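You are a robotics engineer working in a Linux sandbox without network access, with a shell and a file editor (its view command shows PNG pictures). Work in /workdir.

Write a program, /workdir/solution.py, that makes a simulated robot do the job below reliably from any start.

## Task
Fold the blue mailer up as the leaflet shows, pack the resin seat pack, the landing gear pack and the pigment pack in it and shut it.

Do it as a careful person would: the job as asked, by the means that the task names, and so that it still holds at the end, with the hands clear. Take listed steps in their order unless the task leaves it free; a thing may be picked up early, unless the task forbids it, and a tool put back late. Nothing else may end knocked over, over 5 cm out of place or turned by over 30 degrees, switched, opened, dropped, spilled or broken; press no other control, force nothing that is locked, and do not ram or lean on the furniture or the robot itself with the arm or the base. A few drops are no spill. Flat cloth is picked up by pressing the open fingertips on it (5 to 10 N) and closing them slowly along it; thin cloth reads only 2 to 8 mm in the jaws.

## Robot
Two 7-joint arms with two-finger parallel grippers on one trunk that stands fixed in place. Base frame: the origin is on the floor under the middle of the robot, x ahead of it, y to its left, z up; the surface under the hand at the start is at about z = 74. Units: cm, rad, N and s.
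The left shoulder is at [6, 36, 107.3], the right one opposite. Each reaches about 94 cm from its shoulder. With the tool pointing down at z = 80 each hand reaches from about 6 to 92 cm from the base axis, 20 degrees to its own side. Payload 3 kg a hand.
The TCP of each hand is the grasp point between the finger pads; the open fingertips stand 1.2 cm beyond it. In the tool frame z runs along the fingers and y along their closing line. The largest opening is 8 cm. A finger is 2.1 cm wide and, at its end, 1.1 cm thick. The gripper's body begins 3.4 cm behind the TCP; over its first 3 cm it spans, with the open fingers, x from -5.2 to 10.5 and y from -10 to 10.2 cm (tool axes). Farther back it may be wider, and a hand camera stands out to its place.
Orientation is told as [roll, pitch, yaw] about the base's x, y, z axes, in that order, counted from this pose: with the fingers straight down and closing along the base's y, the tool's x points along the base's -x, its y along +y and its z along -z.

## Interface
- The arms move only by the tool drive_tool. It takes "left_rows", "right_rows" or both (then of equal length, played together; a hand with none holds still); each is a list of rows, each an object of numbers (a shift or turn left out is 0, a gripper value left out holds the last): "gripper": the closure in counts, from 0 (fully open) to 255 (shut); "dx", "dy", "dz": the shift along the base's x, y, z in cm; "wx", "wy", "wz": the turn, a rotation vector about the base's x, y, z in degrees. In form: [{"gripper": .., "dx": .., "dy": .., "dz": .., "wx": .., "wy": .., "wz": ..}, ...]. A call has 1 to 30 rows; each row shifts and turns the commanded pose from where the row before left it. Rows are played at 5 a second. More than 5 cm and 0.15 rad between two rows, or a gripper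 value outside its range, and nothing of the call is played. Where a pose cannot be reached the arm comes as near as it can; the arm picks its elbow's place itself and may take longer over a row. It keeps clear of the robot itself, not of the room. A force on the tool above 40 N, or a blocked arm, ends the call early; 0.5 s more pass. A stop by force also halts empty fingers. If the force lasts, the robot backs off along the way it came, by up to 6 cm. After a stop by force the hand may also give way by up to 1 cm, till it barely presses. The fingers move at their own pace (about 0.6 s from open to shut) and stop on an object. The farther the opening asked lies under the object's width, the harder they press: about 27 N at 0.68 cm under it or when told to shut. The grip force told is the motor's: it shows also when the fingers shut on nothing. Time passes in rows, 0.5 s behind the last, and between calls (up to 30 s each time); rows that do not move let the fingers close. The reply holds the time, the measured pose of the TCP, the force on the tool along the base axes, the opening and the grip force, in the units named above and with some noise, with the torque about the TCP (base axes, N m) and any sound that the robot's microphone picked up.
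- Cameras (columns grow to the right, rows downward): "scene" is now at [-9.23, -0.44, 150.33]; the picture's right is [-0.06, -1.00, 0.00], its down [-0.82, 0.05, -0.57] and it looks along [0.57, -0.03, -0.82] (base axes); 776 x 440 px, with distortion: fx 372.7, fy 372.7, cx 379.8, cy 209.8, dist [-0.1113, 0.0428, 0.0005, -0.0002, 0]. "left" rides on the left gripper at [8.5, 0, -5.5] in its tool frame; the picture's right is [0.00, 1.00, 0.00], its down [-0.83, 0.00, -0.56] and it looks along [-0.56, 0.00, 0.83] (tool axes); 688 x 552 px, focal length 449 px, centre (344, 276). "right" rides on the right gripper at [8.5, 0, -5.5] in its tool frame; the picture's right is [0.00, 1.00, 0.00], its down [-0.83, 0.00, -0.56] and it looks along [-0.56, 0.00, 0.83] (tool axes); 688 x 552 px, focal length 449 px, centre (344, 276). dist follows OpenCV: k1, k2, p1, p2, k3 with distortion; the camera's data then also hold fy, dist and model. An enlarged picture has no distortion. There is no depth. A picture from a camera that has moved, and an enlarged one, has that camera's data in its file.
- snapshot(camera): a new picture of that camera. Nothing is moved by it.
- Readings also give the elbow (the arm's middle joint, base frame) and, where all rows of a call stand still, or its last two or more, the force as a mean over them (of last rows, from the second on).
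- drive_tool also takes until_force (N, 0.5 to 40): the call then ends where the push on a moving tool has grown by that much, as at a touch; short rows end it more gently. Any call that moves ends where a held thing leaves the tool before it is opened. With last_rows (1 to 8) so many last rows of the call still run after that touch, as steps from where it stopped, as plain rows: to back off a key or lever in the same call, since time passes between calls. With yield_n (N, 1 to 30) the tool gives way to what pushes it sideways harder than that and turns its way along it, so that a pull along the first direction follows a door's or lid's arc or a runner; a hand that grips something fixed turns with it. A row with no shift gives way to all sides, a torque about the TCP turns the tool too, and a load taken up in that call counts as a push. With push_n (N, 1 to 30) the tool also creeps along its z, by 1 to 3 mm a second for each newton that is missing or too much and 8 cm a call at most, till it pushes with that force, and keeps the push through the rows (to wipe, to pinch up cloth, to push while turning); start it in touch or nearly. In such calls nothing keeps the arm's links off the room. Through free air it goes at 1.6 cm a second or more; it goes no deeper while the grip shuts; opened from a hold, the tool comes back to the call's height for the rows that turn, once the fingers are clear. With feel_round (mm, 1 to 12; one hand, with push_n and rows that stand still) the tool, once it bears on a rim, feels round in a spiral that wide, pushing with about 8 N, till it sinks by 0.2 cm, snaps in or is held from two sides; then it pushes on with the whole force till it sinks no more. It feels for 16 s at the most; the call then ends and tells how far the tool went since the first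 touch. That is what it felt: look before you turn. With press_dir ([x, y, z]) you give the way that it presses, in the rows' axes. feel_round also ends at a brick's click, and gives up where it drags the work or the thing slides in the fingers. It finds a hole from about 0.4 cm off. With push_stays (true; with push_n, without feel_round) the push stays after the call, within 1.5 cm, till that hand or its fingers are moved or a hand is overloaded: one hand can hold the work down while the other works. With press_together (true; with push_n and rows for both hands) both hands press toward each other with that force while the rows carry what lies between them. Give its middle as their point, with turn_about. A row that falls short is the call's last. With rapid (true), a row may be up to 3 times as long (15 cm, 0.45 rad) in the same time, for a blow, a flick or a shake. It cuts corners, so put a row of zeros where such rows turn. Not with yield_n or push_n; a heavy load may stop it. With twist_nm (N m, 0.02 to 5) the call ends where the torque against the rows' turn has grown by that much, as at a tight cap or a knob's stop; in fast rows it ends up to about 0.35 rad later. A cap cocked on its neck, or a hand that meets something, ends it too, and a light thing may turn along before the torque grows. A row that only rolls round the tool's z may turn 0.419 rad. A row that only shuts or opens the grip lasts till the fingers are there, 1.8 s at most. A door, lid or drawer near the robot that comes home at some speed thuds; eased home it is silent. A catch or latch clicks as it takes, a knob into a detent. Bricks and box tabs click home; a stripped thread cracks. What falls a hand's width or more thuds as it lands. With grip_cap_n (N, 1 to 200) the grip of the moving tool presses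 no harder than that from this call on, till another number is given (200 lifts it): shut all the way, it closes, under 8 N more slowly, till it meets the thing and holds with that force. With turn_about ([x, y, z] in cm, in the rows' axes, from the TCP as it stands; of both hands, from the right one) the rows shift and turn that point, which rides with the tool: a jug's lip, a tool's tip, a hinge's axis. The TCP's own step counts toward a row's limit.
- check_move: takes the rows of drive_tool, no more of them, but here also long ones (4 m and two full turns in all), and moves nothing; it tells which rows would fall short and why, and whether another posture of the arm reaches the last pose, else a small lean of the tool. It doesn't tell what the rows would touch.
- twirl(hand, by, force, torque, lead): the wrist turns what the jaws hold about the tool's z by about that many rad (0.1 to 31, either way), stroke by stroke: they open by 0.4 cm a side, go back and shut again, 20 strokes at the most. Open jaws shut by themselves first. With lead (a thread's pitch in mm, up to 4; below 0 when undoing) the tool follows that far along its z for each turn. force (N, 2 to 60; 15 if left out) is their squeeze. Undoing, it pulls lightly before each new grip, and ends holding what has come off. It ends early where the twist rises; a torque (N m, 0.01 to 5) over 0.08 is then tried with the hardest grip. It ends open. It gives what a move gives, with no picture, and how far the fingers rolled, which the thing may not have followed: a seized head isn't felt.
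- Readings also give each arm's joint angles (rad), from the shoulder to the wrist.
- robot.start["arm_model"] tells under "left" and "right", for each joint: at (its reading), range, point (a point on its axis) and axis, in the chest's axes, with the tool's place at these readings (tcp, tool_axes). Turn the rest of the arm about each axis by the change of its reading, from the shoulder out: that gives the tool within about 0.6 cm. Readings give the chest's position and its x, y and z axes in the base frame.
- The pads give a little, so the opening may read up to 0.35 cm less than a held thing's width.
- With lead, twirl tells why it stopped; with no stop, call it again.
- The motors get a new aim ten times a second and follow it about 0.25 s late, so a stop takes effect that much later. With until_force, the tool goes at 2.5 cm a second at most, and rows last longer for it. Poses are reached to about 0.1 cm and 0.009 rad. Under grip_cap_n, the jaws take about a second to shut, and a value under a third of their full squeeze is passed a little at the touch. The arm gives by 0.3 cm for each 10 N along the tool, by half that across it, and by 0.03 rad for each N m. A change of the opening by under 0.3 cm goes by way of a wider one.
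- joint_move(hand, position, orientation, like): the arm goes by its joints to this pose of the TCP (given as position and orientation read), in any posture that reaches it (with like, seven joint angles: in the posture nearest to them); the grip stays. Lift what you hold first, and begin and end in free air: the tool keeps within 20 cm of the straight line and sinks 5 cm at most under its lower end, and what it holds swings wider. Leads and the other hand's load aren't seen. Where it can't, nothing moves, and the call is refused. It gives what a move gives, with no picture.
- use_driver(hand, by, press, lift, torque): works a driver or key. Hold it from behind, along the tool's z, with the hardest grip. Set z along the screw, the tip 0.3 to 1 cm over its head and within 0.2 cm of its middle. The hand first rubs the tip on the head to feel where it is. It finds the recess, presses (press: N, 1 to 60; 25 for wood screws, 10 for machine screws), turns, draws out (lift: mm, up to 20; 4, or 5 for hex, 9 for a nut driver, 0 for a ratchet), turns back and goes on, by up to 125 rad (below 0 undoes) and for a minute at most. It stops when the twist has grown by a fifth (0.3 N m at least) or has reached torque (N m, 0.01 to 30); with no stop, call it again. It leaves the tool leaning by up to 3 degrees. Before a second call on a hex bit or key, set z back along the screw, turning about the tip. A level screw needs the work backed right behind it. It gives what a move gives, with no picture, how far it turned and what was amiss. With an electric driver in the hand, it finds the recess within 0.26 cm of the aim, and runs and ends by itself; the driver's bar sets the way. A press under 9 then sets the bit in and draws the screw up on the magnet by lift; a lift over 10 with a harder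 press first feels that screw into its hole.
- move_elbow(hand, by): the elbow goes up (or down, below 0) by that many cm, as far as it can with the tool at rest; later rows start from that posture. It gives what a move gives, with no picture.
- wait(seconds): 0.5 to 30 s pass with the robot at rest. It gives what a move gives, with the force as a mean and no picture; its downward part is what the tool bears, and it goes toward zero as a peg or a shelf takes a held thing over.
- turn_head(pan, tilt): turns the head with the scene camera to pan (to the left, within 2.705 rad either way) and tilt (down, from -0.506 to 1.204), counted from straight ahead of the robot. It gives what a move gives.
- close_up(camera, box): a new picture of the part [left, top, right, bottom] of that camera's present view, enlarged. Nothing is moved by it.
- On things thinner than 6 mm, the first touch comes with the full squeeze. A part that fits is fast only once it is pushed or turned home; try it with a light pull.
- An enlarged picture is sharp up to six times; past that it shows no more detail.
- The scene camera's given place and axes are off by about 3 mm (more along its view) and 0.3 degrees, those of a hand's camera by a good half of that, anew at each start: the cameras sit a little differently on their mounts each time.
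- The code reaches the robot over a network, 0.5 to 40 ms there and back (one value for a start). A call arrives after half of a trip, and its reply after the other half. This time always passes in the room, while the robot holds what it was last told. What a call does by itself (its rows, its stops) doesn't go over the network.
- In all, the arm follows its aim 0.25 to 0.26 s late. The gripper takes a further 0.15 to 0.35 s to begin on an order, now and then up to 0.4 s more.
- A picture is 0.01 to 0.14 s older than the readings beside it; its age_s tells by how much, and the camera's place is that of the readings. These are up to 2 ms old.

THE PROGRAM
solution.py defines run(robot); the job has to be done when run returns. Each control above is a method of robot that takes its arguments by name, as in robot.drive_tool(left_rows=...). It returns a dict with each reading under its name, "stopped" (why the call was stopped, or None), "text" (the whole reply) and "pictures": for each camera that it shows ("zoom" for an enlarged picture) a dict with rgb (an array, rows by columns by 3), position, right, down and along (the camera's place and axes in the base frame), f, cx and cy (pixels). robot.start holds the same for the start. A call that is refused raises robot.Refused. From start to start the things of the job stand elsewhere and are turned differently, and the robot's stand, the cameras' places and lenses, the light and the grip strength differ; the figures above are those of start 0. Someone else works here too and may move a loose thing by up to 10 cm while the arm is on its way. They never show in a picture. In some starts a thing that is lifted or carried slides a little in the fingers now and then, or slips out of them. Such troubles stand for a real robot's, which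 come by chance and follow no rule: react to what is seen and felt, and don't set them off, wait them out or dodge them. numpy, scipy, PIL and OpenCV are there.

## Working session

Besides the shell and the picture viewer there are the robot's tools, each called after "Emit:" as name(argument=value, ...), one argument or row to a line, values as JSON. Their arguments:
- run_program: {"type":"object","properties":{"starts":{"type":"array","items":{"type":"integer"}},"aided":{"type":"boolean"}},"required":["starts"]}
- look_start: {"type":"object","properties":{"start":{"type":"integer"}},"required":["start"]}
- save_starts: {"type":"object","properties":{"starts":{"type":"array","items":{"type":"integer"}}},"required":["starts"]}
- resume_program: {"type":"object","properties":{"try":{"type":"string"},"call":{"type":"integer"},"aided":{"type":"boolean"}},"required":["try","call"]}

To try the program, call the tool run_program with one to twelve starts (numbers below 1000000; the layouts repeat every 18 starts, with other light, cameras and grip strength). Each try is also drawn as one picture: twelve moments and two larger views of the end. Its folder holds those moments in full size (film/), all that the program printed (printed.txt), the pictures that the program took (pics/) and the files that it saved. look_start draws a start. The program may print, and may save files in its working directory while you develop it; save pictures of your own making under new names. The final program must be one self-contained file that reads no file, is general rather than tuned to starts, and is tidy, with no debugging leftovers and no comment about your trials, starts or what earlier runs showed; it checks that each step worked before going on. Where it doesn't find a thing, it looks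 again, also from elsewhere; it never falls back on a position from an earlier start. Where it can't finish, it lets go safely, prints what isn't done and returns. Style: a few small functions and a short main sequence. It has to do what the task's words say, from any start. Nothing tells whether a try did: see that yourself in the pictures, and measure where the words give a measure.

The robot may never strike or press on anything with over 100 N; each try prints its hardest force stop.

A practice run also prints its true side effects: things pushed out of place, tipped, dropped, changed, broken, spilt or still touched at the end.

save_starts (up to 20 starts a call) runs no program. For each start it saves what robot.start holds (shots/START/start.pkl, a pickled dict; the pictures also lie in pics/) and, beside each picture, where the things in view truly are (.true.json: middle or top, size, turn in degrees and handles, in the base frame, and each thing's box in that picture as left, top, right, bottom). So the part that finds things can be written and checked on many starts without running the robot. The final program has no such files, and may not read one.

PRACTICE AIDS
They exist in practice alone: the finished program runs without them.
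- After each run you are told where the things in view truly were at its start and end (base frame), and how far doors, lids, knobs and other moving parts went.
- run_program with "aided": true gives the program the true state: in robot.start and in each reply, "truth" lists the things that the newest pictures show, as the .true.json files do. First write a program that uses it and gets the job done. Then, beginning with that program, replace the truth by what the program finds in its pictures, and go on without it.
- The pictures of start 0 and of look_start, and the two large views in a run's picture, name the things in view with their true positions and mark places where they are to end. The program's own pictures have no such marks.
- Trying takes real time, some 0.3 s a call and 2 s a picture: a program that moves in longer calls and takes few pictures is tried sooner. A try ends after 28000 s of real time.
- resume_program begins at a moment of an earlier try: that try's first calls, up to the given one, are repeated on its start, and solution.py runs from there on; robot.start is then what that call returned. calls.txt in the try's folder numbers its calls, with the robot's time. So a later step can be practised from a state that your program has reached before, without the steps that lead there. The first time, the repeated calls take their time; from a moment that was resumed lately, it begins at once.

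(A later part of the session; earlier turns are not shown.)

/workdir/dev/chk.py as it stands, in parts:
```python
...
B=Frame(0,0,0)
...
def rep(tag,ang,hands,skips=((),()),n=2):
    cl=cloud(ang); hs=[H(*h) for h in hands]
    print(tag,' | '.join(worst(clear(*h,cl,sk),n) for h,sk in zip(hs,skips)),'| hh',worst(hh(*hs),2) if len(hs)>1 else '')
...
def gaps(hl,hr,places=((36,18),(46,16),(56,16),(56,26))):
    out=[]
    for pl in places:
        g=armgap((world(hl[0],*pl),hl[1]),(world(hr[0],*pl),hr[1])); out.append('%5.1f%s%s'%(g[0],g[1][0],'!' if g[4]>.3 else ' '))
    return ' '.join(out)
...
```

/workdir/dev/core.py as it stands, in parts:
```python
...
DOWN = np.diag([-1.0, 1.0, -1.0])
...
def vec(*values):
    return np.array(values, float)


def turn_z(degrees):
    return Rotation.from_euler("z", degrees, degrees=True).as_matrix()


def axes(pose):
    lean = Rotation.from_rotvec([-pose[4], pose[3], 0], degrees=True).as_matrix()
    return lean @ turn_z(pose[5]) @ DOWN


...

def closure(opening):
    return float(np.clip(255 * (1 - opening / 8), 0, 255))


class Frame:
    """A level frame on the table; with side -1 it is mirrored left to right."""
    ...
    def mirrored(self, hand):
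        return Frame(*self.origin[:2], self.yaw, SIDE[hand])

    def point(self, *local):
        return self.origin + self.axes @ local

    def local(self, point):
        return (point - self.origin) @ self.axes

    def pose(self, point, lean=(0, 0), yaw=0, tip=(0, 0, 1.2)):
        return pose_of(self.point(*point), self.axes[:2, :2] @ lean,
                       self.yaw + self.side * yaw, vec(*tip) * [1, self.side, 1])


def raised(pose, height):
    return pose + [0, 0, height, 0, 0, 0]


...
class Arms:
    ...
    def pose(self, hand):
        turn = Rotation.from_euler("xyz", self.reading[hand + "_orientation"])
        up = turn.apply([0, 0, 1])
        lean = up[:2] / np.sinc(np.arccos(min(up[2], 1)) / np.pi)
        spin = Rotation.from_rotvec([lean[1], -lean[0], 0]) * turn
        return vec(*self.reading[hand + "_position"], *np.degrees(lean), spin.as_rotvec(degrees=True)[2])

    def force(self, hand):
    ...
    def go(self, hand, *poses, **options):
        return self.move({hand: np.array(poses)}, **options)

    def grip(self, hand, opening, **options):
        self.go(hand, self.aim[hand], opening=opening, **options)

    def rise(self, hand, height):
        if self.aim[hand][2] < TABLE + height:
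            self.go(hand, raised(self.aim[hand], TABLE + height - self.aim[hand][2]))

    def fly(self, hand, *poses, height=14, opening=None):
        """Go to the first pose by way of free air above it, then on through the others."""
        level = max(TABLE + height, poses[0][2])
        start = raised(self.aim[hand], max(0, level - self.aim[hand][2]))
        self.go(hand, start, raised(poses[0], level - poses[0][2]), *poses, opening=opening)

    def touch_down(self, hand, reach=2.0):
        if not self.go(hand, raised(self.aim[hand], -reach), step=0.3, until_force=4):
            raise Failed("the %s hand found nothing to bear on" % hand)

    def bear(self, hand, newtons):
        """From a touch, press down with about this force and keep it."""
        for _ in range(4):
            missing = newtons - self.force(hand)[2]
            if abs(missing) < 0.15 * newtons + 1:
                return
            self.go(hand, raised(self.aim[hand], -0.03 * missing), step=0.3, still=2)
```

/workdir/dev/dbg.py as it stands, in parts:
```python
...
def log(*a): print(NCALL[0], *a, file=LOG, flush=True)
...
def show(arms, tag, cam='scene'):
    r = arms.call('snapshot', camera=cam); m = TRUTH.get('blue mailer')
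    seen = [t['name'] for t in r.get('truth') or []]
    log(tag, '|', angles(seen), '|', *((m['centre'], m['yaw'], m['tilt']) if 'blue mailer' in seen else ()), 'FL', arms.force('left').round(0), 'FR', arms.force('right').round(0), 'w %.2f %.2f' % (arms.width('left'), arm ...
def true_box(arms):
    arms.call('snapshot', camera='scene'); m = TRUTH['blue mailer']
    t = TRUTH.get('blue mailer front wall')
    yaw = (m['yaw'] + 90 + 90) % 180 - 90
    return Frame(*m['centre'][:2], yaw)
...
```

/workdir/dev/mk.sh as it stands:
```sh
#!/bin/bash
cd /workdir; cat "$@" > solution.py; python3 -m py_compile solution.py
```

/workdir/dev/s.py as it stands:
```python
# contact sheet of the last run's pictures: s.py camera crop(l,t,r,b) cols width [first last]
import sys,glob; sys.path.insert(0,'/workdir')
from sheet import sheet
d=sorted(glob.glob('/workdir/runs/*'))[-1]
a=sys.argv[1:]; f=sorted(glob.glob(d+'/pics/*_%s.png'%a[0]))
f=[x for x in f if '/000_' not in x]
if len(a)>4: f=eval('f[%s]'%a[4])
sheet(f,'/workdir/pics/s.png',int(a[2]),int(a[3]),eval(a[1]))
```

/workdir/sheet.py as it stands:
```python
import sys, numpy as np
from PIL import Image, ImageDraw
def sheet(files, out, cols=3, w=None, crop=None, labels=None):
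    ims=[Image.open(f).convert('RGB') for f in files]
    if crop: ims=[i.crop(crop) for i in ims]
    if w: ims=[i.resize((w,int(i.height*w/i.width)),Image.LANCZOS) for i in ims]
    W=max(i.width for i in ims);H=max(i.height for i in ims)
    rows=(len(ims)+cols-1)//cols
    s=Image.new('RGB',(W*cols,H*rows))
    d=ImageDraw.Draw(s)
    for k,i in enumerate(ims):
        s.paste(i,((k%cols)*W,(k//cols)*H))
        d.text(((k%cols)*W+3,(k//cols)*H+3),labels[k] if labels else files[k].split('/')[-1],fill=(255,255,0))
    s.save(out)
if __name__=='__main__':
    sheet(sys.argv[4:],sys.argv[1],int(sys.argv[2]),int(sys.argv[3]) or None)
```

```bash
cd /workdir
cd dev; cat > c1.py <<'E'
from chk import *
ang={'back':70,'front':90,'fearL':80,'bearL':80,'fearR':70,'bearR':70,'outerL':90,'topL':90,'innerL':55}
P=((40,12),(46,16),(56,16),(56,26))
for yaw,ly,z,y in ((90,-15,3,-7),(90,-25,3.5,-7),(90,-30,3.5,-7.5),(-90,-30,3,-7),(-90,-40,3.5,-6.5)):
  hr=B.pose((-5.15,y,z),lean=(0,ly),yaw=yaw)
  for lx,ly2 in ((0,0),(10,0),(0,10),(10,10)):
    hl=B.pose((0,6.5,1.9),lean=(lx,ly2),tip=(0,-1.75,1.2))
    rep('%s %s %s'%((yaw,ly),(lx,ly2),gaps((hl,3.5),(hr,.3),P)),ang,[(hl,3.5),(hr,.3)],skips=({('f','innerL'),('f','outerL')},{('f','front')}))
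E
python3 c1.py; tail -2 ../runs/024*/calls.txt
```

```text
(90, -15) (0, 0)   6.3a    5.8a    4.2a    2.1a  fp/fearL -0.4 fp/bearL 0.0 | fp/fearR 0.5 fm/fearR 0.5 | hh body/block 1.5 body/link7 4.2
(90, -15) (10, 0)   4.9a    3.8a    3.5a    1.7a  fp/fearL -0.4 fp/bearL -0.1 | fp/fearR 0.5 fm/fearR 0.5 | hh body/block 2.0 body/body 4.4
(90, -15) (0, 10)   2.8a    3.2a    4.4a    2.7a  fp/fearL -0.4 body/topL -0.2 | fp/fearR 0.5 fm/fearR 0.5 | hh body/block 2.5 body/link7 5.3
(90, -15) (10, 10)   4.4a    4.4a    5.0a    3.9a  body/outerL -0.5 body/topL -0.5 | fp/fearR 0.5 fm/fearR 0.5 | hh body/block 2.6 body/body 5.3
(90, -25) (0, 0)   0.7a    3.1a    3.8a    4.8a  fp/fearL -0.4 fp/bearL 0.0 | fp/fearR 0.1 fm/fearR 0.1 | hh body/block 2.5 body/body 5.0
(90, -25) (10, 0)  -2.8a    3.7a    5.1a    4.6a  fp/fearL -0.4 fp/bearL -0.1 | fp/fearR 0.1 fm/fearR 0.1 | hh body/block 2.3 body/body 5.0
(90, -25) (0, 10)  -4.0a    3.6a    5.1a    5.6a  fp/fearL -0.4 body/topL -0.2 | fp/fearR 0.1 fm/fearR 0.1 | hh body/block 3.3 body/body 6.2
(90, -25) (10, 10)  -2.3a    6.0a    7.5a    6.8a  body/outerL -0.5 body/topL -0.5 | fp/fearR 0.1 fm/fearR 0.1 | hh body/block 3.1 body/body 6.2
(90, -30) (0, 0)   4.3a    1.2a    3.4a    5.9a  fp/fearL -0.4 fp/bearL 0.0 | fm/fearR -0.4 fp/fearR -0.0 | hh body/block 3.4 body/body 5.7
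(90, -30) (10, 0)  -0.2a    0.3a    4.2a    6.6a  fp/fearL -0.4 fp/bearL -0.1 | fm/fearR -0.4 fp/fearR -0.0 | hh body/block 3.2 body/body 5.7
(90, -30) (0, 10)  -2.3a    0.1a    4.4a    7.6a  fp/fearL -0.4 body/topL -0.2 | fm/fearR -0.4 fp/fearR -0.0 | hh body/block 4.0 body/body 7.1
(90, -30) (10, 10)  -1.2a    2.0a    6.5a    8.7a  body/outerL -0.5 body/topL -0.5 | fm/fearR -0.4 fp/fearR -0.0 | hh body/block 4.1 body/body 7.0
(-90, -30) (0, 0)   4.6a    0.2a    0.4a    0.9a  fp/fearL -0.4 fp/bearL 0.0 | fp/fearR -0.3 fm/fearR -0.0 | hh body/cam 1.5 body/stalk 2.7
(-90, -30) (10, 0)  -0.2a   -1.3a    0.7a    2.8a  fp/fearL -0.4 fp/bearL -0.1 | fp/fearR -0.3 fm/fearR -0.0 | hh body/cam 3.0 body/stalk 4.1
(-90, -30) (0, 10)  -2.4a   -1.5a    1.0a    3.6a  fp/fearL -0.4 body/topL -0.2 | fp/fearR -0.3 fm/fearR -0.0 | hh body/cam 1.8 body/stalk 2.8
(-90, -30) (10, 10)  -1.6a    0.3a    2.9a    4.7L  body/outerL -0.5 body/topL -0.5 | fp/fearR -0.3 fm/fearR -0.0 | hh body/cam 2.8 body/stalk 4.1
(-90, -40) (0, 0)   6.6L    4.7L    2.9a    1.1a  fp/fearL -0.4 fp/bearL 0.0 | fp/fearR -0.3 fm/fearR -0.0 | hh body/cam 1.8 body/stalk 2.7
(-90, -40) (10, 0)   4.6a    2.2a    1.5a    1.9a  fp/fearL -0.4 fp/bearL -0.1 | fp/fearR -0.3 fm/fearR -0.0 | hh body/cam 3.4 body/stalk 4.5
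(-90, -40) (0, 10)   2.4a    1.7a    2.4a    2.9a  fp/fearL -0.4 body/topL -0.2 | fp/fearR -0.3 fm/fearR -0.0 | hh body/cam 2.8 body/stalk 3.6
(-90, -40) (10, 10)   3.1a    2.1a    3.1a    4.3L  body/outerL -0.5 body/topL -0.5 | fp/fearR -0.3 fm/fearR -0.0 | hh body/cam 3.2 body/stalk 4.4
65 83.8 s drive_tool
66 83.8 s snapshot
```

```bash
cd /workdir/dev; cat > c2.py <<'E'
from chk import *
import sys
for hand in ('left','right'):
  M=B.mirrored(hand)
  for ly in (-10,-20):
    hr=M.pose((-5.15,-7,3),lean=(0,ly),yaw=90)
    hl=M.pose((0,6.5,1.9),lean=(0,4),tip=(0,-1.75,1.2))
    hs=((hl,3.5),(hr,.3)) if hand=='left' else ((hr,.3),(hl,3.5))
    print('worker',hand,'holder lean',ly)
    for yaw in (-40,-20,0,20,40):
        print(yaw,gaps(*hs,[(x,y,yaw) for y in (12,22) for x in (42,50,58,66)]))
E
time python3 c2.py
```

```text
worker left holder lean -10
-40  -1.4a   -1.5a   -1.5a   -1.6a   -1.7a   -1.8a   -1.9a   -1.9a 
-20   0.7a    0.7a    0.6a    0.5a   -1.7a   -1.4a   -1.2a   -1.0a 
0   4.4a    4.4a    3.7a    2.8a   -0.2a    1.0a    1.4a    1.7a 
20   4.1a    3.2a    2.3a    1.4a    2.6a    2.2a    1.6a    0.7a 
40   5.4a    4.7a    3.4a    2.3a    3.1a    2.1a    1.4a    0.4a 
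worker left holder lean -20
-40   1.9a    1.9a    1.8a    1.7a    1.5a    1.4a    1.4a    1.4a 
-20   3.9a    3.8a    3.8a    3.6a    1.6a    2.0a    2.1a    2.3a 
0   2.1a    3.4a    3.8a    3.7a    3.0a    4.1a    4.5a    4.7a 
20   2.4a    3.0a    3.1a    3.0a    1.8a    2.5a    2.7a    2.5a 
40   6.7a    6.6a    5.9a    5.3a    3.9a    3.8a    3.7a    3.4a 
worker right holder lean -10
-40  -0.5a    0.5a    1.2a    1.7a   -1.4a   -1.1a   -0.6a   -0.0a 
-20   0.6a    2.7a    2.2a    1.6a   -1.3a   -0.1a    1.3a    1.8a 
0   0.0a   -0.1a    0.2a    0.1a   -0.8a   -0.0a   -0.7a   -1.0a 
20  -4.1a    0.6a    1.5a    1.6a   -2.2a   -3.3a   -2.2a   -1.4a 
40   3.9a    2.7a    1.7a    0.8a    5.2a!   0.2a    1.0a   -0.0a!
worker right holder lean -20
-40   2.8a    2.9a    3.3a    3.8a    3.2a    2.8a    2.8a    3.0a 
-20   2.8a    3.2a    4.3a    4.8a    3.0a    2.8a    3.1a    4.0a 
0   2.8a    3.1a    1.6a    1.3a    2.9a    2.9a    3.2a    1.8a 
20   8.5a   -0.8a   -1.6a    0.5a    8.9L    1.1a   -1.3a   -1.8a 
40   6.8a    1.7a    4.6a    4.0a    8.1a!  -3.4a   -3.9a   -1.5a!
real	0m12.869s
user	0m12.360s
sys	0m0.546s
```

```bash
cd /workdir; cat > dev/m3.py <<'E'
def main(arms):
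    box = true_box(arms)
    arms.go('right', arms.aim['right'] + [-2, 0, 2, 0, 0, 0])
    arms.fly('right', box.pose((0, -19.3, 1.8), lean=(0, -12), yaw=90), opening=6, height=14); arms.touch_down('right'); arms.bear('right', 25); show(arms, 'held')
    def lid(a, y=7.0, r=17.6): 
        a = np.radians(a)
        return box.pose((5.15 + r * np.cos(a), y, .15 + r * np.sin(a)), lean=(0, 40), yaw=90, tip=(.9, 0, 1.2))
    arms.fly('left', lid(22, 11.5), opening=0, height=20); arms.go('left', lid(22), step=1.5); show(arms, 'under')
    last = 22
    for a in (45, 70, 90, 110, 130, 140, 147):
        arms.go('left', *[lid(b) for b in np.linspace(last, a, 4)[1:]], step=2, still=2); show(arms, 'lid%d' % a); last = a
    arms.go('left', *[lid(b) for b in np.linspace(last, 55, 10)[1:]], lid(55, 13), step=2); show(arms, 'done')
E
dev/mk.sh dev/core.py dev/dbg.py dev/m3.py
```

```text
(no output)
```

Emit:
resume_program(
  try="024_start13",
  call=66,
  aided=true,
)

```text
start 13: the program ran to its end; ended at 116 s after 26 calls; force stops 0; side effects: mailer right inner is still touched; picture: runs/025_start13/film.png
truly, at the start (base frame, cm): blue mailer middle [53.3, 16.5, 74.1], turned -83.0 degrees; resin seat pack middle [51.8, -32.4, 75.2], turned 169.0 degrees; blue mailer inside top [53.7, 16.5, 74.3], turned -83.0 degrees; landing gear pack middle [52.7, -25.3, 75.2], turned 172.0 degrees; pigment pack middle [53.7, -18.2, 75.2], turned 175.0 degrees; spares tray middle [52.7, -25.3, 74.4], turned 172.0 degrees; blue mailer left outer wall middle [51.7, 29.1, 74.1], turned to -0.0 degrees (shut 90.0, open 0.0); blue mailer front wall middle [45.4, 15.4, 74.1], turned to 0.0 degrees (shut 90.0, open 0.0); blue mailer left front ear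 middle [44.0, 27.1, 74.1], turned to -0.0 degrees (shut 90.0, open 0.0); blue mailer left wall top middle [51.3, 32.3, 74.1], turned to -0.0 degrees (shut 90.0, open 0.0); blue mailer left back ear middle [59.7, 29.1, 74.1], turned to 0.0 degrees (shut 90.0, open 0.0); blue mailer back wall middle [61.3, 17.5, 74.1], turned to -0.0 degrees (shut 90.0, open 0.0); blue mailer left inner wall middle [50.9, 35.5, 74.1], turned to -0.0 degrees (shut 90.0, open 0.0); blue mailer right inner wall middle [55.8, -2.5, 74.1], turned to -0.0 degrees (shut 90.0, open 0.0); blue mailer right front ear middle [47.0, 3.8, 74.1], turned to -0.0 degrees (shut 90.0, open 0.0); blue mailer right outer wall middle [55.0, 3.8, 74.1], turned to -0.0 degrees (shut 90.0, open 0.0)
truly, at the end (base frame, cm): blue mailer middle [46.1, 15.6, 74.2], turned -89.0 degrees; resin seat pack middle [51.8, -32.4, 75.2], turned 169.0 degrees; blue mailer inside top [46.5, 15.7, 74.3], turned -89.0 degrees; landing gear pack middle [52.7, -25.3, 75.2], turned 172.0 degrees; blue mailer right inner wall middle [46.6, -3.5, 74.1], turned to 0.3 degrees (shut 90.0, open 0.0); blue mailer right wall top middle [46.5, -0.3, 74.1], turned to -0.3 degrees (shut 90.0, open 0.0); blue mailer right outer wall middle [46.4, 2.9, 74.1], turned to -0.0 degrees (shut 90.0, open 0.0); blue mailer left lid wing middle [56.3, 26.7, 83.6], turned to 0.0 degrees (shut 90.0, open 0.0); blue mailer right front ear middle [40.5, 3.8, 76.8], turned to -4.6 degrees (shut 90.0, open 0.0); blue mailer right back ear middle [53.0, 4.1, 76.5], turned to -1.4 degrees (shut 90.0, open 0.0); blue mailer tuck flap middle [59.9, 16.0, 90.3], turned to 1.0 degrees (shut 90.0, open 0.0); blue mailer left back ear middle [52.5, 27.5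, 76.5], turned to -1.2 degrees (shut 90.0, open 0.0); blue mailer right lid wing middle [56.8, 5.1, 83.6], turned to 0.0 degrees (shut 90.0, open 0.0); blue mailer lid middle [56.5, 15.9, 83.6], turned to 4.3 degrees (shut 90.0, open 0.0); blue mailer front wall middle [40.3, 15.5, 77.0], turned to 77.0 degrees (shut 90.0, open 0.0); blue mailer back wall middle [52.8, 15.8, 76.6], turned to 58.9 degrees (shut 90.0, open 0.0)
truly, parts that move: blue mailer left outer wall turns from 90 (shut) to 0 (open) degrees: -0 at the start, -0.5 to 1.3 on the way, -0.5 at the end; blue mailer front wall turns from 90 (shut) to 0 (open) degrees: 0 at the start, -1.7 to 142.7 on the way, 77 at the end; blue mailer left front ear turns from 90 (shut) to 0 (open) degrees: -0 at the start, -16.2 to 0.2 on the way, -4.4 at the end; blue mailer left wall top turns from 90 (shut) to 0 (open) degrees: -0 at the start, -0 to -0 on the way, -0 at the end; blue mailer left back ear turns from 90 (shut) to 0 (open) degrees: 0 at the start, -3.2 to 0 on the way, -1.2 at the end; blue mailer back wall turns from 90 (shut) to 0 (open) degrees: -0 at the start, -0 to 90.4 on the way, 58.9 at the end; blue mailer left inner wall turns from 90 (shut) to 0 (open) degrees: -0 at the start, -0 to -0 on the way, -0 at the end; blue mailer right inner wall turns from 90 (shut) to 0 (open) degrees: -0 at the start, -0 to 1.2 on the way, 0.3 at the end
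```

```bash
cd /workdir; d=$(ls -d runs/*|tail -1); cat $d/log.txt; tail -1 $d/calls.txt; python3 dev/s.py scene "(200,40,500,300)" 4 330 1:
```

```text
7 held | B=31 F=78 Lfe=-4 Rfe=-4 | [46.4, 15.6, 74.2] -89.0 0 FL [ 0.  0. -0.] FR [-5. -2. 22.] w 0.01 5.96
10 under | B=31 F=78 Rfe=-4 | [46.4, 15.6, 74.2] -89.0 0 FL [ 0. -0. -1.] FR [-5. -2. 22.] w 0.01 6.00
12 lid45 | B=49 F=78 Rfe=-4 | [46.4, 15.6, 74.3] -89.0 1 FL [ 0.  0. -1.] FR [-5. -3. 22.] w 0.01 6.00
14 lid70 | B=71 Rfe=-4 Ro=2 lid=5 | [46.4, 15.6, 74.5] -89.0 2 FL [ 0. -0. -0.] FR [-4. -2. 22.] w 0.01 6.00
16 lid90 | B=90 Rfe=-4 lid=6 | [46.3, 15.6, 74.9] -89.0 3 FL [ 1. -1. -0.] FR [-4. -3. 22.] w 0.01 6.00
18 lid110 | Lfe=-4 Rfe=-4 Ro=2 lid=7 | [46.3, 15.6, 74.9] -89.0 4 FL [ 2.  0. -0.] FR [-4. -3. 23.] w 0.01 6.00
20 lid130 | F=78 Lfe=-4 Rbe=-2 Rfe=-4 Ro=2 Rt=2 lid=6 | [46.3, 15.6, 75.2] -89.0 4 FL [0. 1. 0.] FR [-4. -2. 22.] w 0.01 6.00
22 lid140 | F=78 Lfe=-4 Rbe=-5 Rfe=-4 Ro=4 lid=12 | [46.1, 15.6, 75.1] -89.0 5 FL [1. 2. 1.] FR [-4. -3. 22.] w 0.01 6.00
24 lid147 | F=77 Rbe=-8 Rfe=-5 Ro=5 lid=18 | [46.0, 15.6, 74.9] -88.0 5 FL [2. 4. 2.] FR [-4. -2. 22.] w 0.01 6.00
26 done | B=59 F=77 Rfe=-5 lid=4 | [46.1, 15.6, 74.2] -89.0 0 FL [ 0.  0. -1.] FR [-4. -2. 22.] w 0.01 6.00
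92 115.6 s snapshot
```

View /workdir/pics/s.png

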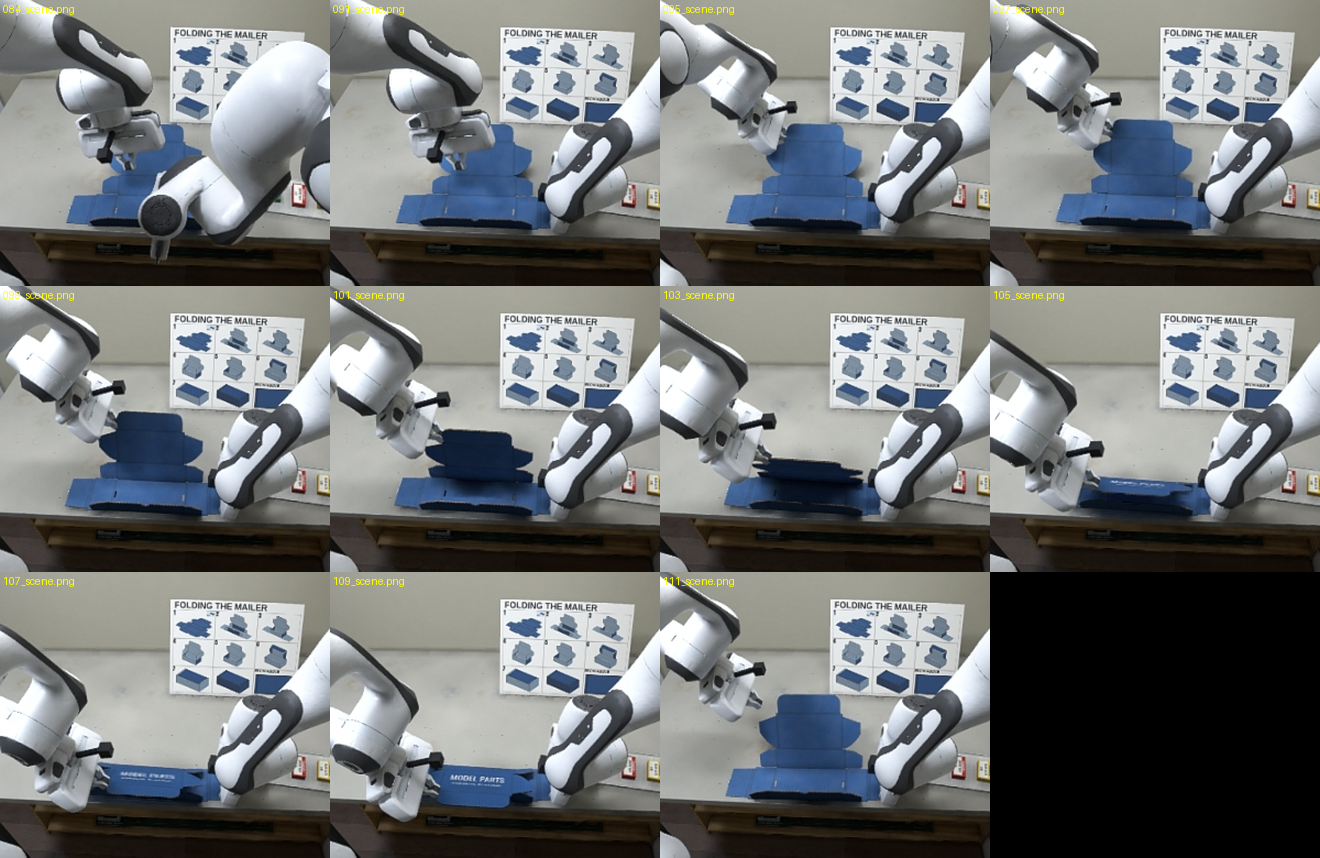

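```bash
cd /workdir; cat > dev/m4.py <<'E'
def ear(box, end, a, z):
    t = np.radians(a); r, d = 3.4, 1.2
    x = 5.15 + (0.5 if end > 0 else 0) - r * np.sin(t) + d * np.cos(t)
    return box.pose((end * x, 9.45 + r * np.cos(t) + d * np.sin(t), z), lean=(0, 44), yaw=90)
def main(arms):
    box = true_box(arms)
    arms.rise('right', 10)
    pin = box.pose((-5.6, -6, 2.9), lean=(0, -22), yaw=90)
    arms.fly('right', pin, opening=5, height=12); arms.grip('right', 0); show(arms, 'pinched')
    box = Frame(*box.point(-.45, 0, 0)[:2], box.yaw)
    arms.touch_down('right'); arms.bear('right', 20); show(arms, 'held'); log(box.local(arms.pose('right')[:3]))
    for end, z, top in ((-1, 2.4, 135), (1, 1.4, 125)):
        first = ear(box, end, 0, z) + [end * (1.2 if end < 0 else 2.8), 0, 0, 0, 0, 0]
        arms.fly('left', first + [0, 4.5, 0, 0, 0, 0], opening=0, height=7); arms.go('left', first); show(arms, 'at')
        last = 0
        for a in (45, 90, top):
            arms.go('left', *[ear(box, end, b, z) for b in np.linspace(last, a, 4)], step=1.2, still=2); show(arms, 'ear%d' % a); last = a
        arms.go('left', ear(box, end, 90, z) + [0, 7, 0, 0, 0, 0], step=2); show(arms, 'out')
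E
dev/mk.sh dev/core.py dev/dbg.py dev/m4.py
```

```text
(no output)
```

Emit:
resume_program(
  try="025_start13",
  call=92,
  aided=true,
)

```text
start 13: the program ran to its end; ended at 145 s after 31 calls; force stops 0; side effects: mailer front is still touched; mailer right front ear is still touched; picture: runs/026_start13/film.png
truly, at the start (base frame, cm): blue mailer middle [53.3, 16.5, 74.1], turned -83.0 degrees; resin seat pack middle [51.8, -32.4, 75.2], turned 169.0 degrees; blue mailer inside top [53.7, 16.5, 74.3], turned -83.0 degrees; landing gear pack middle [52.7, -25.3, 75.2], turned 172.0 degrees; pigment pack middle [53.7, -18.2, 75.2], turned 175.0 degrees; spares tray middle [52.7, -25.3, 74.4], turned 172.0 degrees; blue mailer left outer wall middle [51.7, 29.1, 74.1], turned to -0.0 degrees (shut 90.0, open 0.0); blue mailer front wall middle [45.4, 15.4, 74.1], turned to 0.0 degrees (shut 90.0, open 0.0); blue mailer left front ear middle [44.0, 27.1, 74.1], turned to -0.0 degrees (shut 90.0, open 0.0); blue mailer left wall top middle [51.3, 32.3, 74.1], turned to -0.0 degrees (shut 90.0, open 0.0); blue mailer left back ear middle [59.7, 29.1, 74.1], turned to 0.0 degrees (shut 90.0, open 0.0); blue mailer back wall middle [61.3, 17.5, 74.1], turned to -0.0 degrees (shut 90.0, open 0.0); blue mailer left inner wall middle [50.9, 35.5, 74.1], turned to -0.0 degrees (shut 90.0, open 0.0); blue mailer right inner wall middle [55.8, -2.5, 74.1], turned to -0.0 degrees (shut 90.0, open 0.0); blue mailer right front ear middle [47.0, 3.8, 74.1], turned to -0.0 degrees (shut 90.0, open 0.0); blue mailer right outer wall middle [55.0, 3.8, 74.1], turned to -0.0 degrees (shut 90.0, open 0.0)
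truly, at the end (base frame, cm): blue mailer middle [45.8, 15.5, 74.2], turned -90.0 degrees; resin seat pack middle [51.8, -32.4, 75.2], turned 169.0 degrees; blue mailer inside top [46.2, 15.5, 74.3], turned -90.0 degrees; landing gear pack middle [52.7, -25.3, 75.2], turned 172.0 degrees; pigment pack middle [53.7, -18.2, 75.2], turned 175.0 degrees; blue mailer left inner wall middle [45.7, 34.6, 74.2], turned to 0.1 degrees (shut 90.0, open 0.0); blue mailer left wall top middle [45.7, 31.5, 74.2], turned to 0.1 degrees (shut 90.0, open 0.0); blue mailer right front ear middle [40.2, 3.8, 76.9], turned to -13.6 degrees (shut 90.0, open 0.0); blue mailer front wall middle [40.7, 15.4, 77.1], turned to 89.8 degrees (shut 90.0, open 0.0); blue mailer left outer wall middle [45.7, 28.2, 74.2], turned to -0.6 degrees (shut 90.0, open 0.0); blue mailer left back ear middle [50.0, 26.2, 77.4], turned to 57.7 degrees (shut 90.0, open 0.0); blue mailer right outer wall middle [45.9, 2.7, 74.2], turned to 1.2 degrees (shut 90.0, open 0.0); blue mailer left front ear middle [42.7, 25.8, 77.0], turned to 66.4 degrees (shut 90.0, open 0.0); blue mailer right wall top middle [45.9, -0.5, 74.3], turned to -0.2 degrees (shut 90.0, open 0.0); blue mailer right back ear middle [52.0, 3.8, 76.7], turned to -1.4 degrees (shut 90.0, open 0.0); blue mailer left lid wing middle [53.1, 26.1, 84.8], turned to 27.5 degrees (shut 90.0, open 0.0)
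truly, parts that move: blue mailer left outer wall turns from 90 (shut) to 0 (open) degrees: -0 at the start, -1 to 0.1 on the way, -0.6 at the end; blue mailer front wall turns from 90 (shut) to 0 (open) degrees: 0 at the start, 0 to 90 on the way, 89.8 at the end; blue mailer left front ear turns from 90 (shut) to 0 (open) degrees: -0 at the start, -8.8 to 130.5 on the way, 66.4 at the end; blue mailer left wall top turns from 90 (shut) to 0 (open) degrees: -0 at the start, -0 to 0.1 on the way, 0.1 at the end; blue mailer left back ear turns from 90 (shut) to 0 (open) degrees: 0 at the start, -1.5 to 114.9 on the way, 57.7 at the end; blue mailer back wall turns from 90 (shut) to 0 (open) degrees: -0 at the start, -0 to 90.7 on the way, 69.7 at the end; blue mailer left inner wall turns from 90 (shut) to 0 (open) degrees: -0 at the start, -0 to 0.1 on the way, 0.1 at the end; blue mailer right inner wall turns from 90 (shut) to 0 (open) degrees: -0 at the start, -0 to 1.2 on the way, 0.2 at the end
```

```bash
cd /workdir; d=$(ls -d runs/*|tail -1); cat $d/log.txt; tail -1 $d/calls.txt; python3 dev/s.py scene "(200,120,440,300)" 4 330 2:
```

```text
5 pinched | B=61 F=90 Rfe=-18 Ro=2 lid=4 | [45.8, 15.7, 74.5] -89.0 2 FL [-0. -1.  0.] FR [1. 0. 8.] w 0.01 0.28
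9 held | B=61 F=90 Rfe=-16 Ro=2 lid=4 | [45.7, 15.7, 74.3] -89.0 1 FL [-0.  0. -1.] FR [-1. -1. 18.] w 0.01 0.28
9 [-5.26 -6.48  3.53]
12 at | B=61 F=90 Lfe=-9 Rfe=-16 | [45.9, 15.3, 74.2] -90.0 0 FL [-1. 11.  3.] FR [ 2. -4. 15.] w 0.01 0.28
14 ear45 | B=61 F=90 Lfe=40 Rfe=-15 | [46.0, 15.3, 74.2] -90.0 0 FL [-2. -0.  0.] FR [ 1. -6. 16.] w 0.01 0.28
16 ear90 | B=61 F=90 Lfe=82 Rfe=-15 | [45.9, 15.4, 74.2] -90.0 0 FL [-1.  0. -0.] FR [ 0. -4. 17.] w 0.01 0.28
18 ear135 | B=62 F=90 Lbe=2 Lfe=130 Rfe=-14 | [45.9, 15.4, 74.1] -90.0 0 FL [1. 6. 2.] FR [-0. -3. 16.] w 0.01 0.28
20 out | B=62 F=90 Lfe=66 Rfe=-15 | [45.8, 15.5, 74.2] -89.0 0 FL [0. 1. 0.] FR [ 2. -2. 16.] w 0.01 0.28
23 at | F=90 Lfe=66 Rfe=-15 | [45.8, 15.5, 74.2] -89.0 0 FL [ 0. -0.  0.] FR [ 0. -1. 16.] w 0.01 0.28
25 ear45 | F=90 Lbe=44 Lfe=66 Rfe=-15 | [45.7, 15.6, 74.2] -89.0 0 FL [ 0.  1. -1.] FR [ 0. -2. 16.] w 0.01 0.28
27 ear90 | F=90 Lbe=80 Lfe=66 Lw=7 Rfe=-14 | [45.9, 15.5, 74.3] -90.0 1 FL [1. 5. 0.] FR [-2. -4. 18.] w 0.01 0.28
29 ear125 | B=70 F=90 Lbe=115 Lfe=66 Lw=60 Rfe=-12 | [46.1, 15.3, 74.2] -91.0 0 FL [-0.  4.  1.] FR [ 1. -4. 16.] w 0.01 0.29
31 out | F=90 Lbe=58 Lfe=66 Lw=28 Rfe=-14 | [45.8, 15.5, 74.2] -90.0 0 FL [ 1.  0. -0.] FR [ 0. -4. 17.] w 0.01 0.28
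123 144.9 s snapshot
```

View /workdir/pics/s.png

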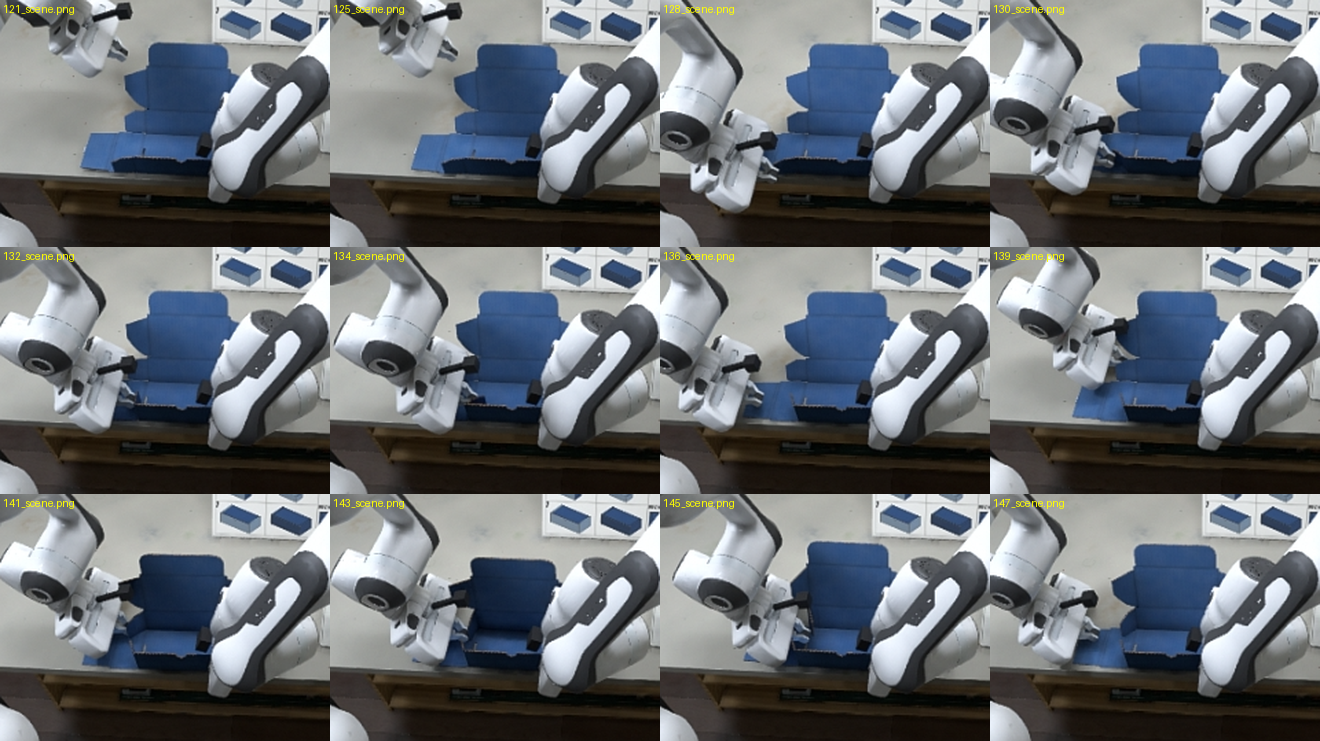

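```bash
cd /workdir; cat > dev/m5.py <<'E'
def main(arms):
    box = true_box(arms)
    hold = arms.aim['right'].copy()
    def side(a, x=-3):
        t = np.radians(a); r, d = (12.0, 1.6) if a < 46 else (10.4, 0)
        return box.pose((x, 9.8 + r * np.cos(t) + .15 * np.sin(t), .15 + r * np.sin(t) - .15 * np.cos(t)), lean=(0, 44), yaw=90, tip=(.9, 0, 1.2 - d))
    arms.fly('left', side(13) + [0, 4, 0, 0, 0, 0], height=6)
    arms.go('right', raised(hold, 4.5), step=1.5); show(arms, 'lifted')
    arms.go('left', side(13), step=1.5); show(arms, 'under')
    arms.go('right', hold, step=1); show(arms, 'down')
    last = 13
    for a in (30, 60, 88):
        arms.go('left', *[side(b) for b in np.linspace(last, a, 4)[1:]], step=1.2, still=2); show(arms, 'side%d' % a); last = a
    def inner(y, z, w, lean, x=-.5, back=0): return box.pose((x, y, z), lean=(0, lean), tip=(0, -w / 2 - back, 1.2))
    arms.go('left', inner(10.3, 10.2, 0, 20, back=1.1), step=1.5); show(arms, 'turned')
    arms.go('left', inner(10.3, 10.2, 4.5, 20, back=1.1), step=1, opening=4.5); show(arms, 'opened')
    for b in (110, 135, 160):
        t = np.radians(b); arms.go('left', inner(9.7 + 4.1 * np.cos(t), 6.15 + 4.1 * np.sin(t), 4.5, 18, back=1.1), step=.8, still=2); show(arms, 'over%d' % b)
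    for y, z, w, lean in ((6.6, 6.2, 4.5, 15), (6.6, 4.5, 4, 6), (7, 2.8, 3.2, 0), (7.6, 1.9, 2.5, 0), (8.4, 1.8, 1.6, 0)):
        arms.go('left', inner(y, z, w, lean), step=.6, still=2, opening=w); show(arms, 'roll%s' % z)
    arms.go('left', inner(8.95, 1.8, 1, 0), step=.6, still=4, opening=0); log(arms.reading['text'][:300]); show(arms, 'shut')
    arms.grip('left', 4); arms.rise('left', 14); show(arms, 'free')
E
dev/mk.sh dev/core.py dev/dbg.py dev/m5.py
```

```text
(no output)
```

Emit:
resume_program(
  try="026_start13",
  call=123,
  aided=true,
)

```text
start 13: the program ran to its end; ended at 173 s after 31 calls; force stops 1, the hardest at 40 N; side effects: mailer front is still touched; mailer right front ear is still touched; mailer left front ear is still touched; picture: runs/027_start13/film.png
truly, at the start (base frame, cm): blue mailer middle [53.3, 16.5, 74.1], turned -83.0 degrees; resin seat pack middle [51.8, -32.4, 75.2], turned 169.0 degrees; blue mailer inside top [53.7, 16.5, 74.3], turned -83.0 degrees; landing gear pack middle [52.7, -25.3, 75.2], turned 172.0 degrees; pigment pack middle [53.7, -18.2, 75.2], turned 175.0 degrees; spares tray middle [52.7, -25.3, 74.4], turned 172.0 degrees; blue mailer left outer wall middle [51.7, 29.1, 74.1], turned to -0.0 degrees (shut 90.0, open 0.0); blue mailer front wall middle [45.4, 15.4, 74.1], turned to 0.0 degrees (shut 90.0, open 0.0); blue mailer left front ear middle [44.0, 27.1, 74.1], turned to -0.0 degrees (shut 90.0, open 0.0); blue mailer left wall top middle [51.3, 32.3, 74.1], turned to -0.0 degrees (shut 90.0, open 0.0); blue mailer left back ear middle [59.7, 29.1, 74.1], turned to 0.0 degrees (shut 90.0, open 0.0); blue mailer back wall middle [61.3, 17.5, 74.1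], turned to -0.0 degrees (shut 90.0, open 0.0); blue mailer left inner wall middle [50.9, 35.5, 74.1], turned to -0.0 degrees (shut 90.0, open 0.0); blue mailer right inner wall middle [55.8, -2.5, 74.1], turned to -0.0 degrees (shut 90.0, open 0.0); blue mailer right front ear middle [47.0, 3.8, 74.1], turned to -0.0 degrees (shut 90.0, open 0.0); blue mailer right outer wall middle [55.0, 3.8, 74.1], turned to -0.0 degrees (shut 90.0, open 0.0)
truly, at the end (base frame, cm): blue mailer middle [45.7, 15.8, 74.2], turned -89.0 degrees; resin seat pack middle [51.8, -32.4, 75.2], turned 169.0 degrees; blue mailer inside top [46.1, 15.8, 74.3], turned -89.0 degrees; landing gear pack middle [52.7, -25.3, 75.2], turned 172.0 degrees; pigment pack middle [53.7, -18.2, 75.2], turned 175.0 degrees; blue mailer left front ear middle [42.8, 25.6, 76.8], turned to 82.3 degrees (shut 90.0, open 0.0); blue mailer left back ear middle [49.9, 26.6, 77.4], turned to 57.6 degrees (shut 90.0, open 0.0); blue mailer right front ear middle [40.3, 4.1, 76.9], turned to -12.8 degrees (shut 90.0, open 0.0); blue mailer left outer wall middle [45.6, 28.6, 74.2], turned to 0.1 degrees (shut 90.0, open 0.0); blue mailer front wall middle [40.7, 15.7, 77.0], turned to 92.0 degrees (shut 90.0, open 0.0); blue mailer right outer wall middle [45.9, 3.1, 74.2], turned to 0.9 degrees (shut 90.0, open 0.0); blue mailer left wall top middle [45.5, 31.8, 74.3], turned to 19.7 degrees (shut 90.0, open 0.0); blue mailer left lid wing middle [53.3, 26.5, 84.7], turned to 27.5 degrees (shut 90.0, open 0.0); blue mailer back wall middle [51.9, 15.9, 76.9], turned to 69.8 degrees (shut 90.0, open 0.0); blue mailer left inner wall middle [45.5, 34.7, 75.3], turned to -0.9 degrees (shut 90.0, open 0.0);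 blue mailer lid middle [54.3, 15.9, 84.4], turned to 3.5 degrees (shut 90.0, open 0.0)
truly, parts that move: blue mailer left outer wall turns from 90 (shut) to 0 (open) degrees: -0 at the start, -1.5 to 9.7 on the way, 0.1 at the end; blue mailer front wall turns from 90 (shut) to 0 (open) degrees: 0 at the start, 0 to 92.5 on the way, 92 at the end; blue mailer left front ear turns from 90 (shut) to 0 (open) degrees: -0 at the start, -8.8 to 130.5 on the way, 82.3 at the end; blue mailer left wall top turns from 90 (shut) to 0 (open) degrees: -0 at the start, -0 to 25.6 on the way, 19.7 at the end; blue mailer left back ear turns from 90 (shut) to 0 (open) degrees: 0 at the start, -1.2 to 114.9 on the way, 57.6 at the end; blue mailer back wall turns from 90 (shut) to 0 (open) degrees: -0 at the start, -0 to 85 on the way, 69.8 at the end; blue mailer left inner wall turns from 90 (shut) to 0 (open) degrees: -0 at the start, -0.9 to 13.3 on the way, -0.9 at the end; blue mailer right inner wall turns from 90 (shut) to 0 (open) degrees: -0 at the start, -0 to 0.3 on the way, 0.2 at the end
```

```bash
cd /workdir; d=$(ls -d runs/*|tail -1); cat $d/log.txt; tail -1 $d/calls.txt; python3 dev/s.py scene "(200,120,440,300)" 5 280 2:
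```

```text
4 lifted | B=70 F=70 Lbe=58 Rfe=-14 | [45.4, 15.6, 76.2] -89.0 21 FL [ 0. -0. -0.] FR [ 0. -1.  1.] w 0.01 0.27
6 under | B=70 F=70 Lbe=58 Li=4 Lt=4 Rfe=-14 | [45.3, 15.2, 76.0] -89.0 20 FL [ 1.  9. -1.] FR [ -1. -10.   1.] w 0.01 0.27
8 down | B=70 F=91 Lbe=58 Li=10 Lo=3 Lt=10 Rfe=-14 | [45.6, 15.4, 74.2] -89.0 0 FL [1. 7. 0.] FR [-4. -9. 18.] w 0.01 0.27
10 side30 | B=70 F=89 Lbe=58 Li=13 Lo=10 Lt=26 Rfe=-13 | [45.7, 15.6, 74.2] -89.0 0 FL [ 1.  2. -1.] FR [-3. -3. 18.] w 0.01 0.27
12 side60 | B=70 F=90 Lbe=58 Lt=20 Lw=28 Rfe=-13 | [45.7, 15.6, 74.2] -89.0 0 FL [ 1. -0. -0.] FR [-0. -2. 17.] w 0.01 0.27
14 side88 | B=70 F=90 Lbe=58 Lt=20 Lw=28 Rfe=-13 | [45.7, 15.6, 74.2] -89.0 0 FL [ 0. -0.  1.] FR [-1. -1. 16.] w 0.01 0.27
16 turned | B=70 F=90 Lbe=58 Lt=20 Lw=28 Rfe=-13 | [45.7, 15.6, 74.2] -89.0 0 FL [ 0. -0.  0.] FR [-1. -1. 17.] w 0.01 0.27
18 opened | B=70 F=90 Lbe=58 Lt=20 Lw=28 Rfe=-13 | [45.7, 15.6, 74.2] -89.0 0 FL [-0. -0.  0.] FR [-1. -2. 17.] w 4.51 0.27
20 over110 | B=70 F=90 Lbe=58 Lt=20 Lw=28 Rfe=-13 | [45.7, 15.6, 74.2] -89.0 0 FL [ 0.  0. -0.] FR [-0. -1. 16.] w 4.51 0.27
22 over135 | B=70 F=90 Lbe=58 Lt=20 Lw=28 Rfe=-13 | [45.7, 15.6, 74.2] -89.0 0 FL [-0.  0. -0.] FR [ 0. -2. 16.] w 4.51 0.27
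24 over160 | B=70 F=90 Lbe=58 Lt=20 Lw=28 Rfe=-13 | [45.7, 15.6, 74.2] -89.0 0 FL [ 0. -0.  0.] FR [-1.  0. 17.] w 4.51 0.27
26 roll6.2 | B=70 F=90 Lbe=58 Lt=20 Lw=28 Rfe=-13 | [45.7, 15.6, 74.2] -89.0 0 FL [-0.  0.  0.] FR [-0. -0. 17.] w 4.51 0.27
28 roll4.5 | B=70 F=90 Lbe=58 Lt=20 Lw=28 Rfe=-13 | [45.7, 15.7, 74.2] -89.0 0 FL [0. 1. 4.] FR [ 0. -1. 17.] w 3.98 0.27
30 roll2.8 | B=70 F=92 Lbe=58 Lt=20 Lw=28 Rfe=-13 | [45.7, 15.7, 74.2] -89.0 0 FL [-1. -1. 23.] FR [ 5.  0. 16.] w 3.21 0.28
31 FAILED a move was stopped: stopped in row 3 (left hand): the force on the tool passed its limit at 40 N (the readings are from after the stop); the commanded pose is now the measured one
31 ["left joints allow a turn about the tool's z of: [4.712, -2.269]", 'stops so far: 1, the hardest at 40 N', 'stopped in row 3 (left hand): the force on the tool passed its limit at 40 N (the readings are from after the stop); the commanded pose is now the measured one'] [0.541, 0.288, -0.201, 2.648, 0.187, 0.218, 0.175] [0.36, 0.649, 0.492, 2.267, 0.037, 0.058, -0.883] [45.73 24.13 78.77  0.01 -0.97  0.52] [ 40.78   9.24  77.48   1.84 -21.02  90.4 ] [ 0.6 -3.3  0.6] [-0.2  4.1 -0.6]
154 172.8 s drive_tool
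```

```bash
cd /workdir; python3 - <<'E'
s=open('dev/core.py').read()
s=s.replace('''def closure(opening):''','''def pose_from(position, turn):
    up = turn.apply([0, 0, 1])
    lean = up[:2] / np.sinc(np.arccos(min(up[2], 1)) / np.pi)
    spin = Rotation.from_rotvec([lean[1], -lean[0], 0]) * turn
    return vec(*position, *np.degrees(lean), spin.as_rotvec(degrees=True)[2])


def closure(opening):''')
s=s.replace('''        turn = Rotation.from_euler("xyz", self.reading[hand + "_orientation"])
        up = turn.apply([0, 0, 1])
        lean = up[:2] / np.sinc(np.arccos(min(up[2], 1)) / np.pi)
        spin = Rotation.from_rotvec([lean[1], -lean[0], 0]) * turn
        return vec(*self.reading[hand + "_position"], *np.degrees(lean), spin.as_rotvec(degrees=True)[2])
''','''        return pose_from(self.reading[hand + "_position"],
                         Rotation.from_euler("xyz", self.reading[hand + "_orientation"]))
''')
s=s.replace('''

def raised(pose''','''
    def pitched(self, pose, degrees, x, z):
        """The pose turned about the frame's cross line through (x, z), its top toward +x."""
        turn, pivot = Rotation.from_rotvec(turn_z(self.yaw)[:, 1] * degrees, degrees=True), self.point(x, 0, z)
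        return pose_from(pivot + turn.apply(pose[:3] - pivot), turn * Rotation.from_matrix(axes(pose) @ DOWN))


def raised(pose''')
open('dev/core.py','w').write(s)
s=open('dev/m5.py').read()
s=s.replace("    hold = arms.aim['right'].copy()\n","    hold = box.pitched(arms.aim['right'], -18, -5.15, .15); arms.go('right', hold, step=1); show(arms, 'leant')\n")
s=s.replace("arms.go('right', raised(hold, 4.5), step=1.5)","arms.go('right', raised(hold, 5.5), step=1.5)")
s=s.replace("side(13) + [0, 4,","side(11) + [0, 4,").replace("side(13), step","side(11), step").replace("last = 13","last = 11")
open('dev/m5.py','w').write(s)
E
dev/mk.sh dev/core.py dev/dbg.py dev/m5.py
```

```text
(no output)
```

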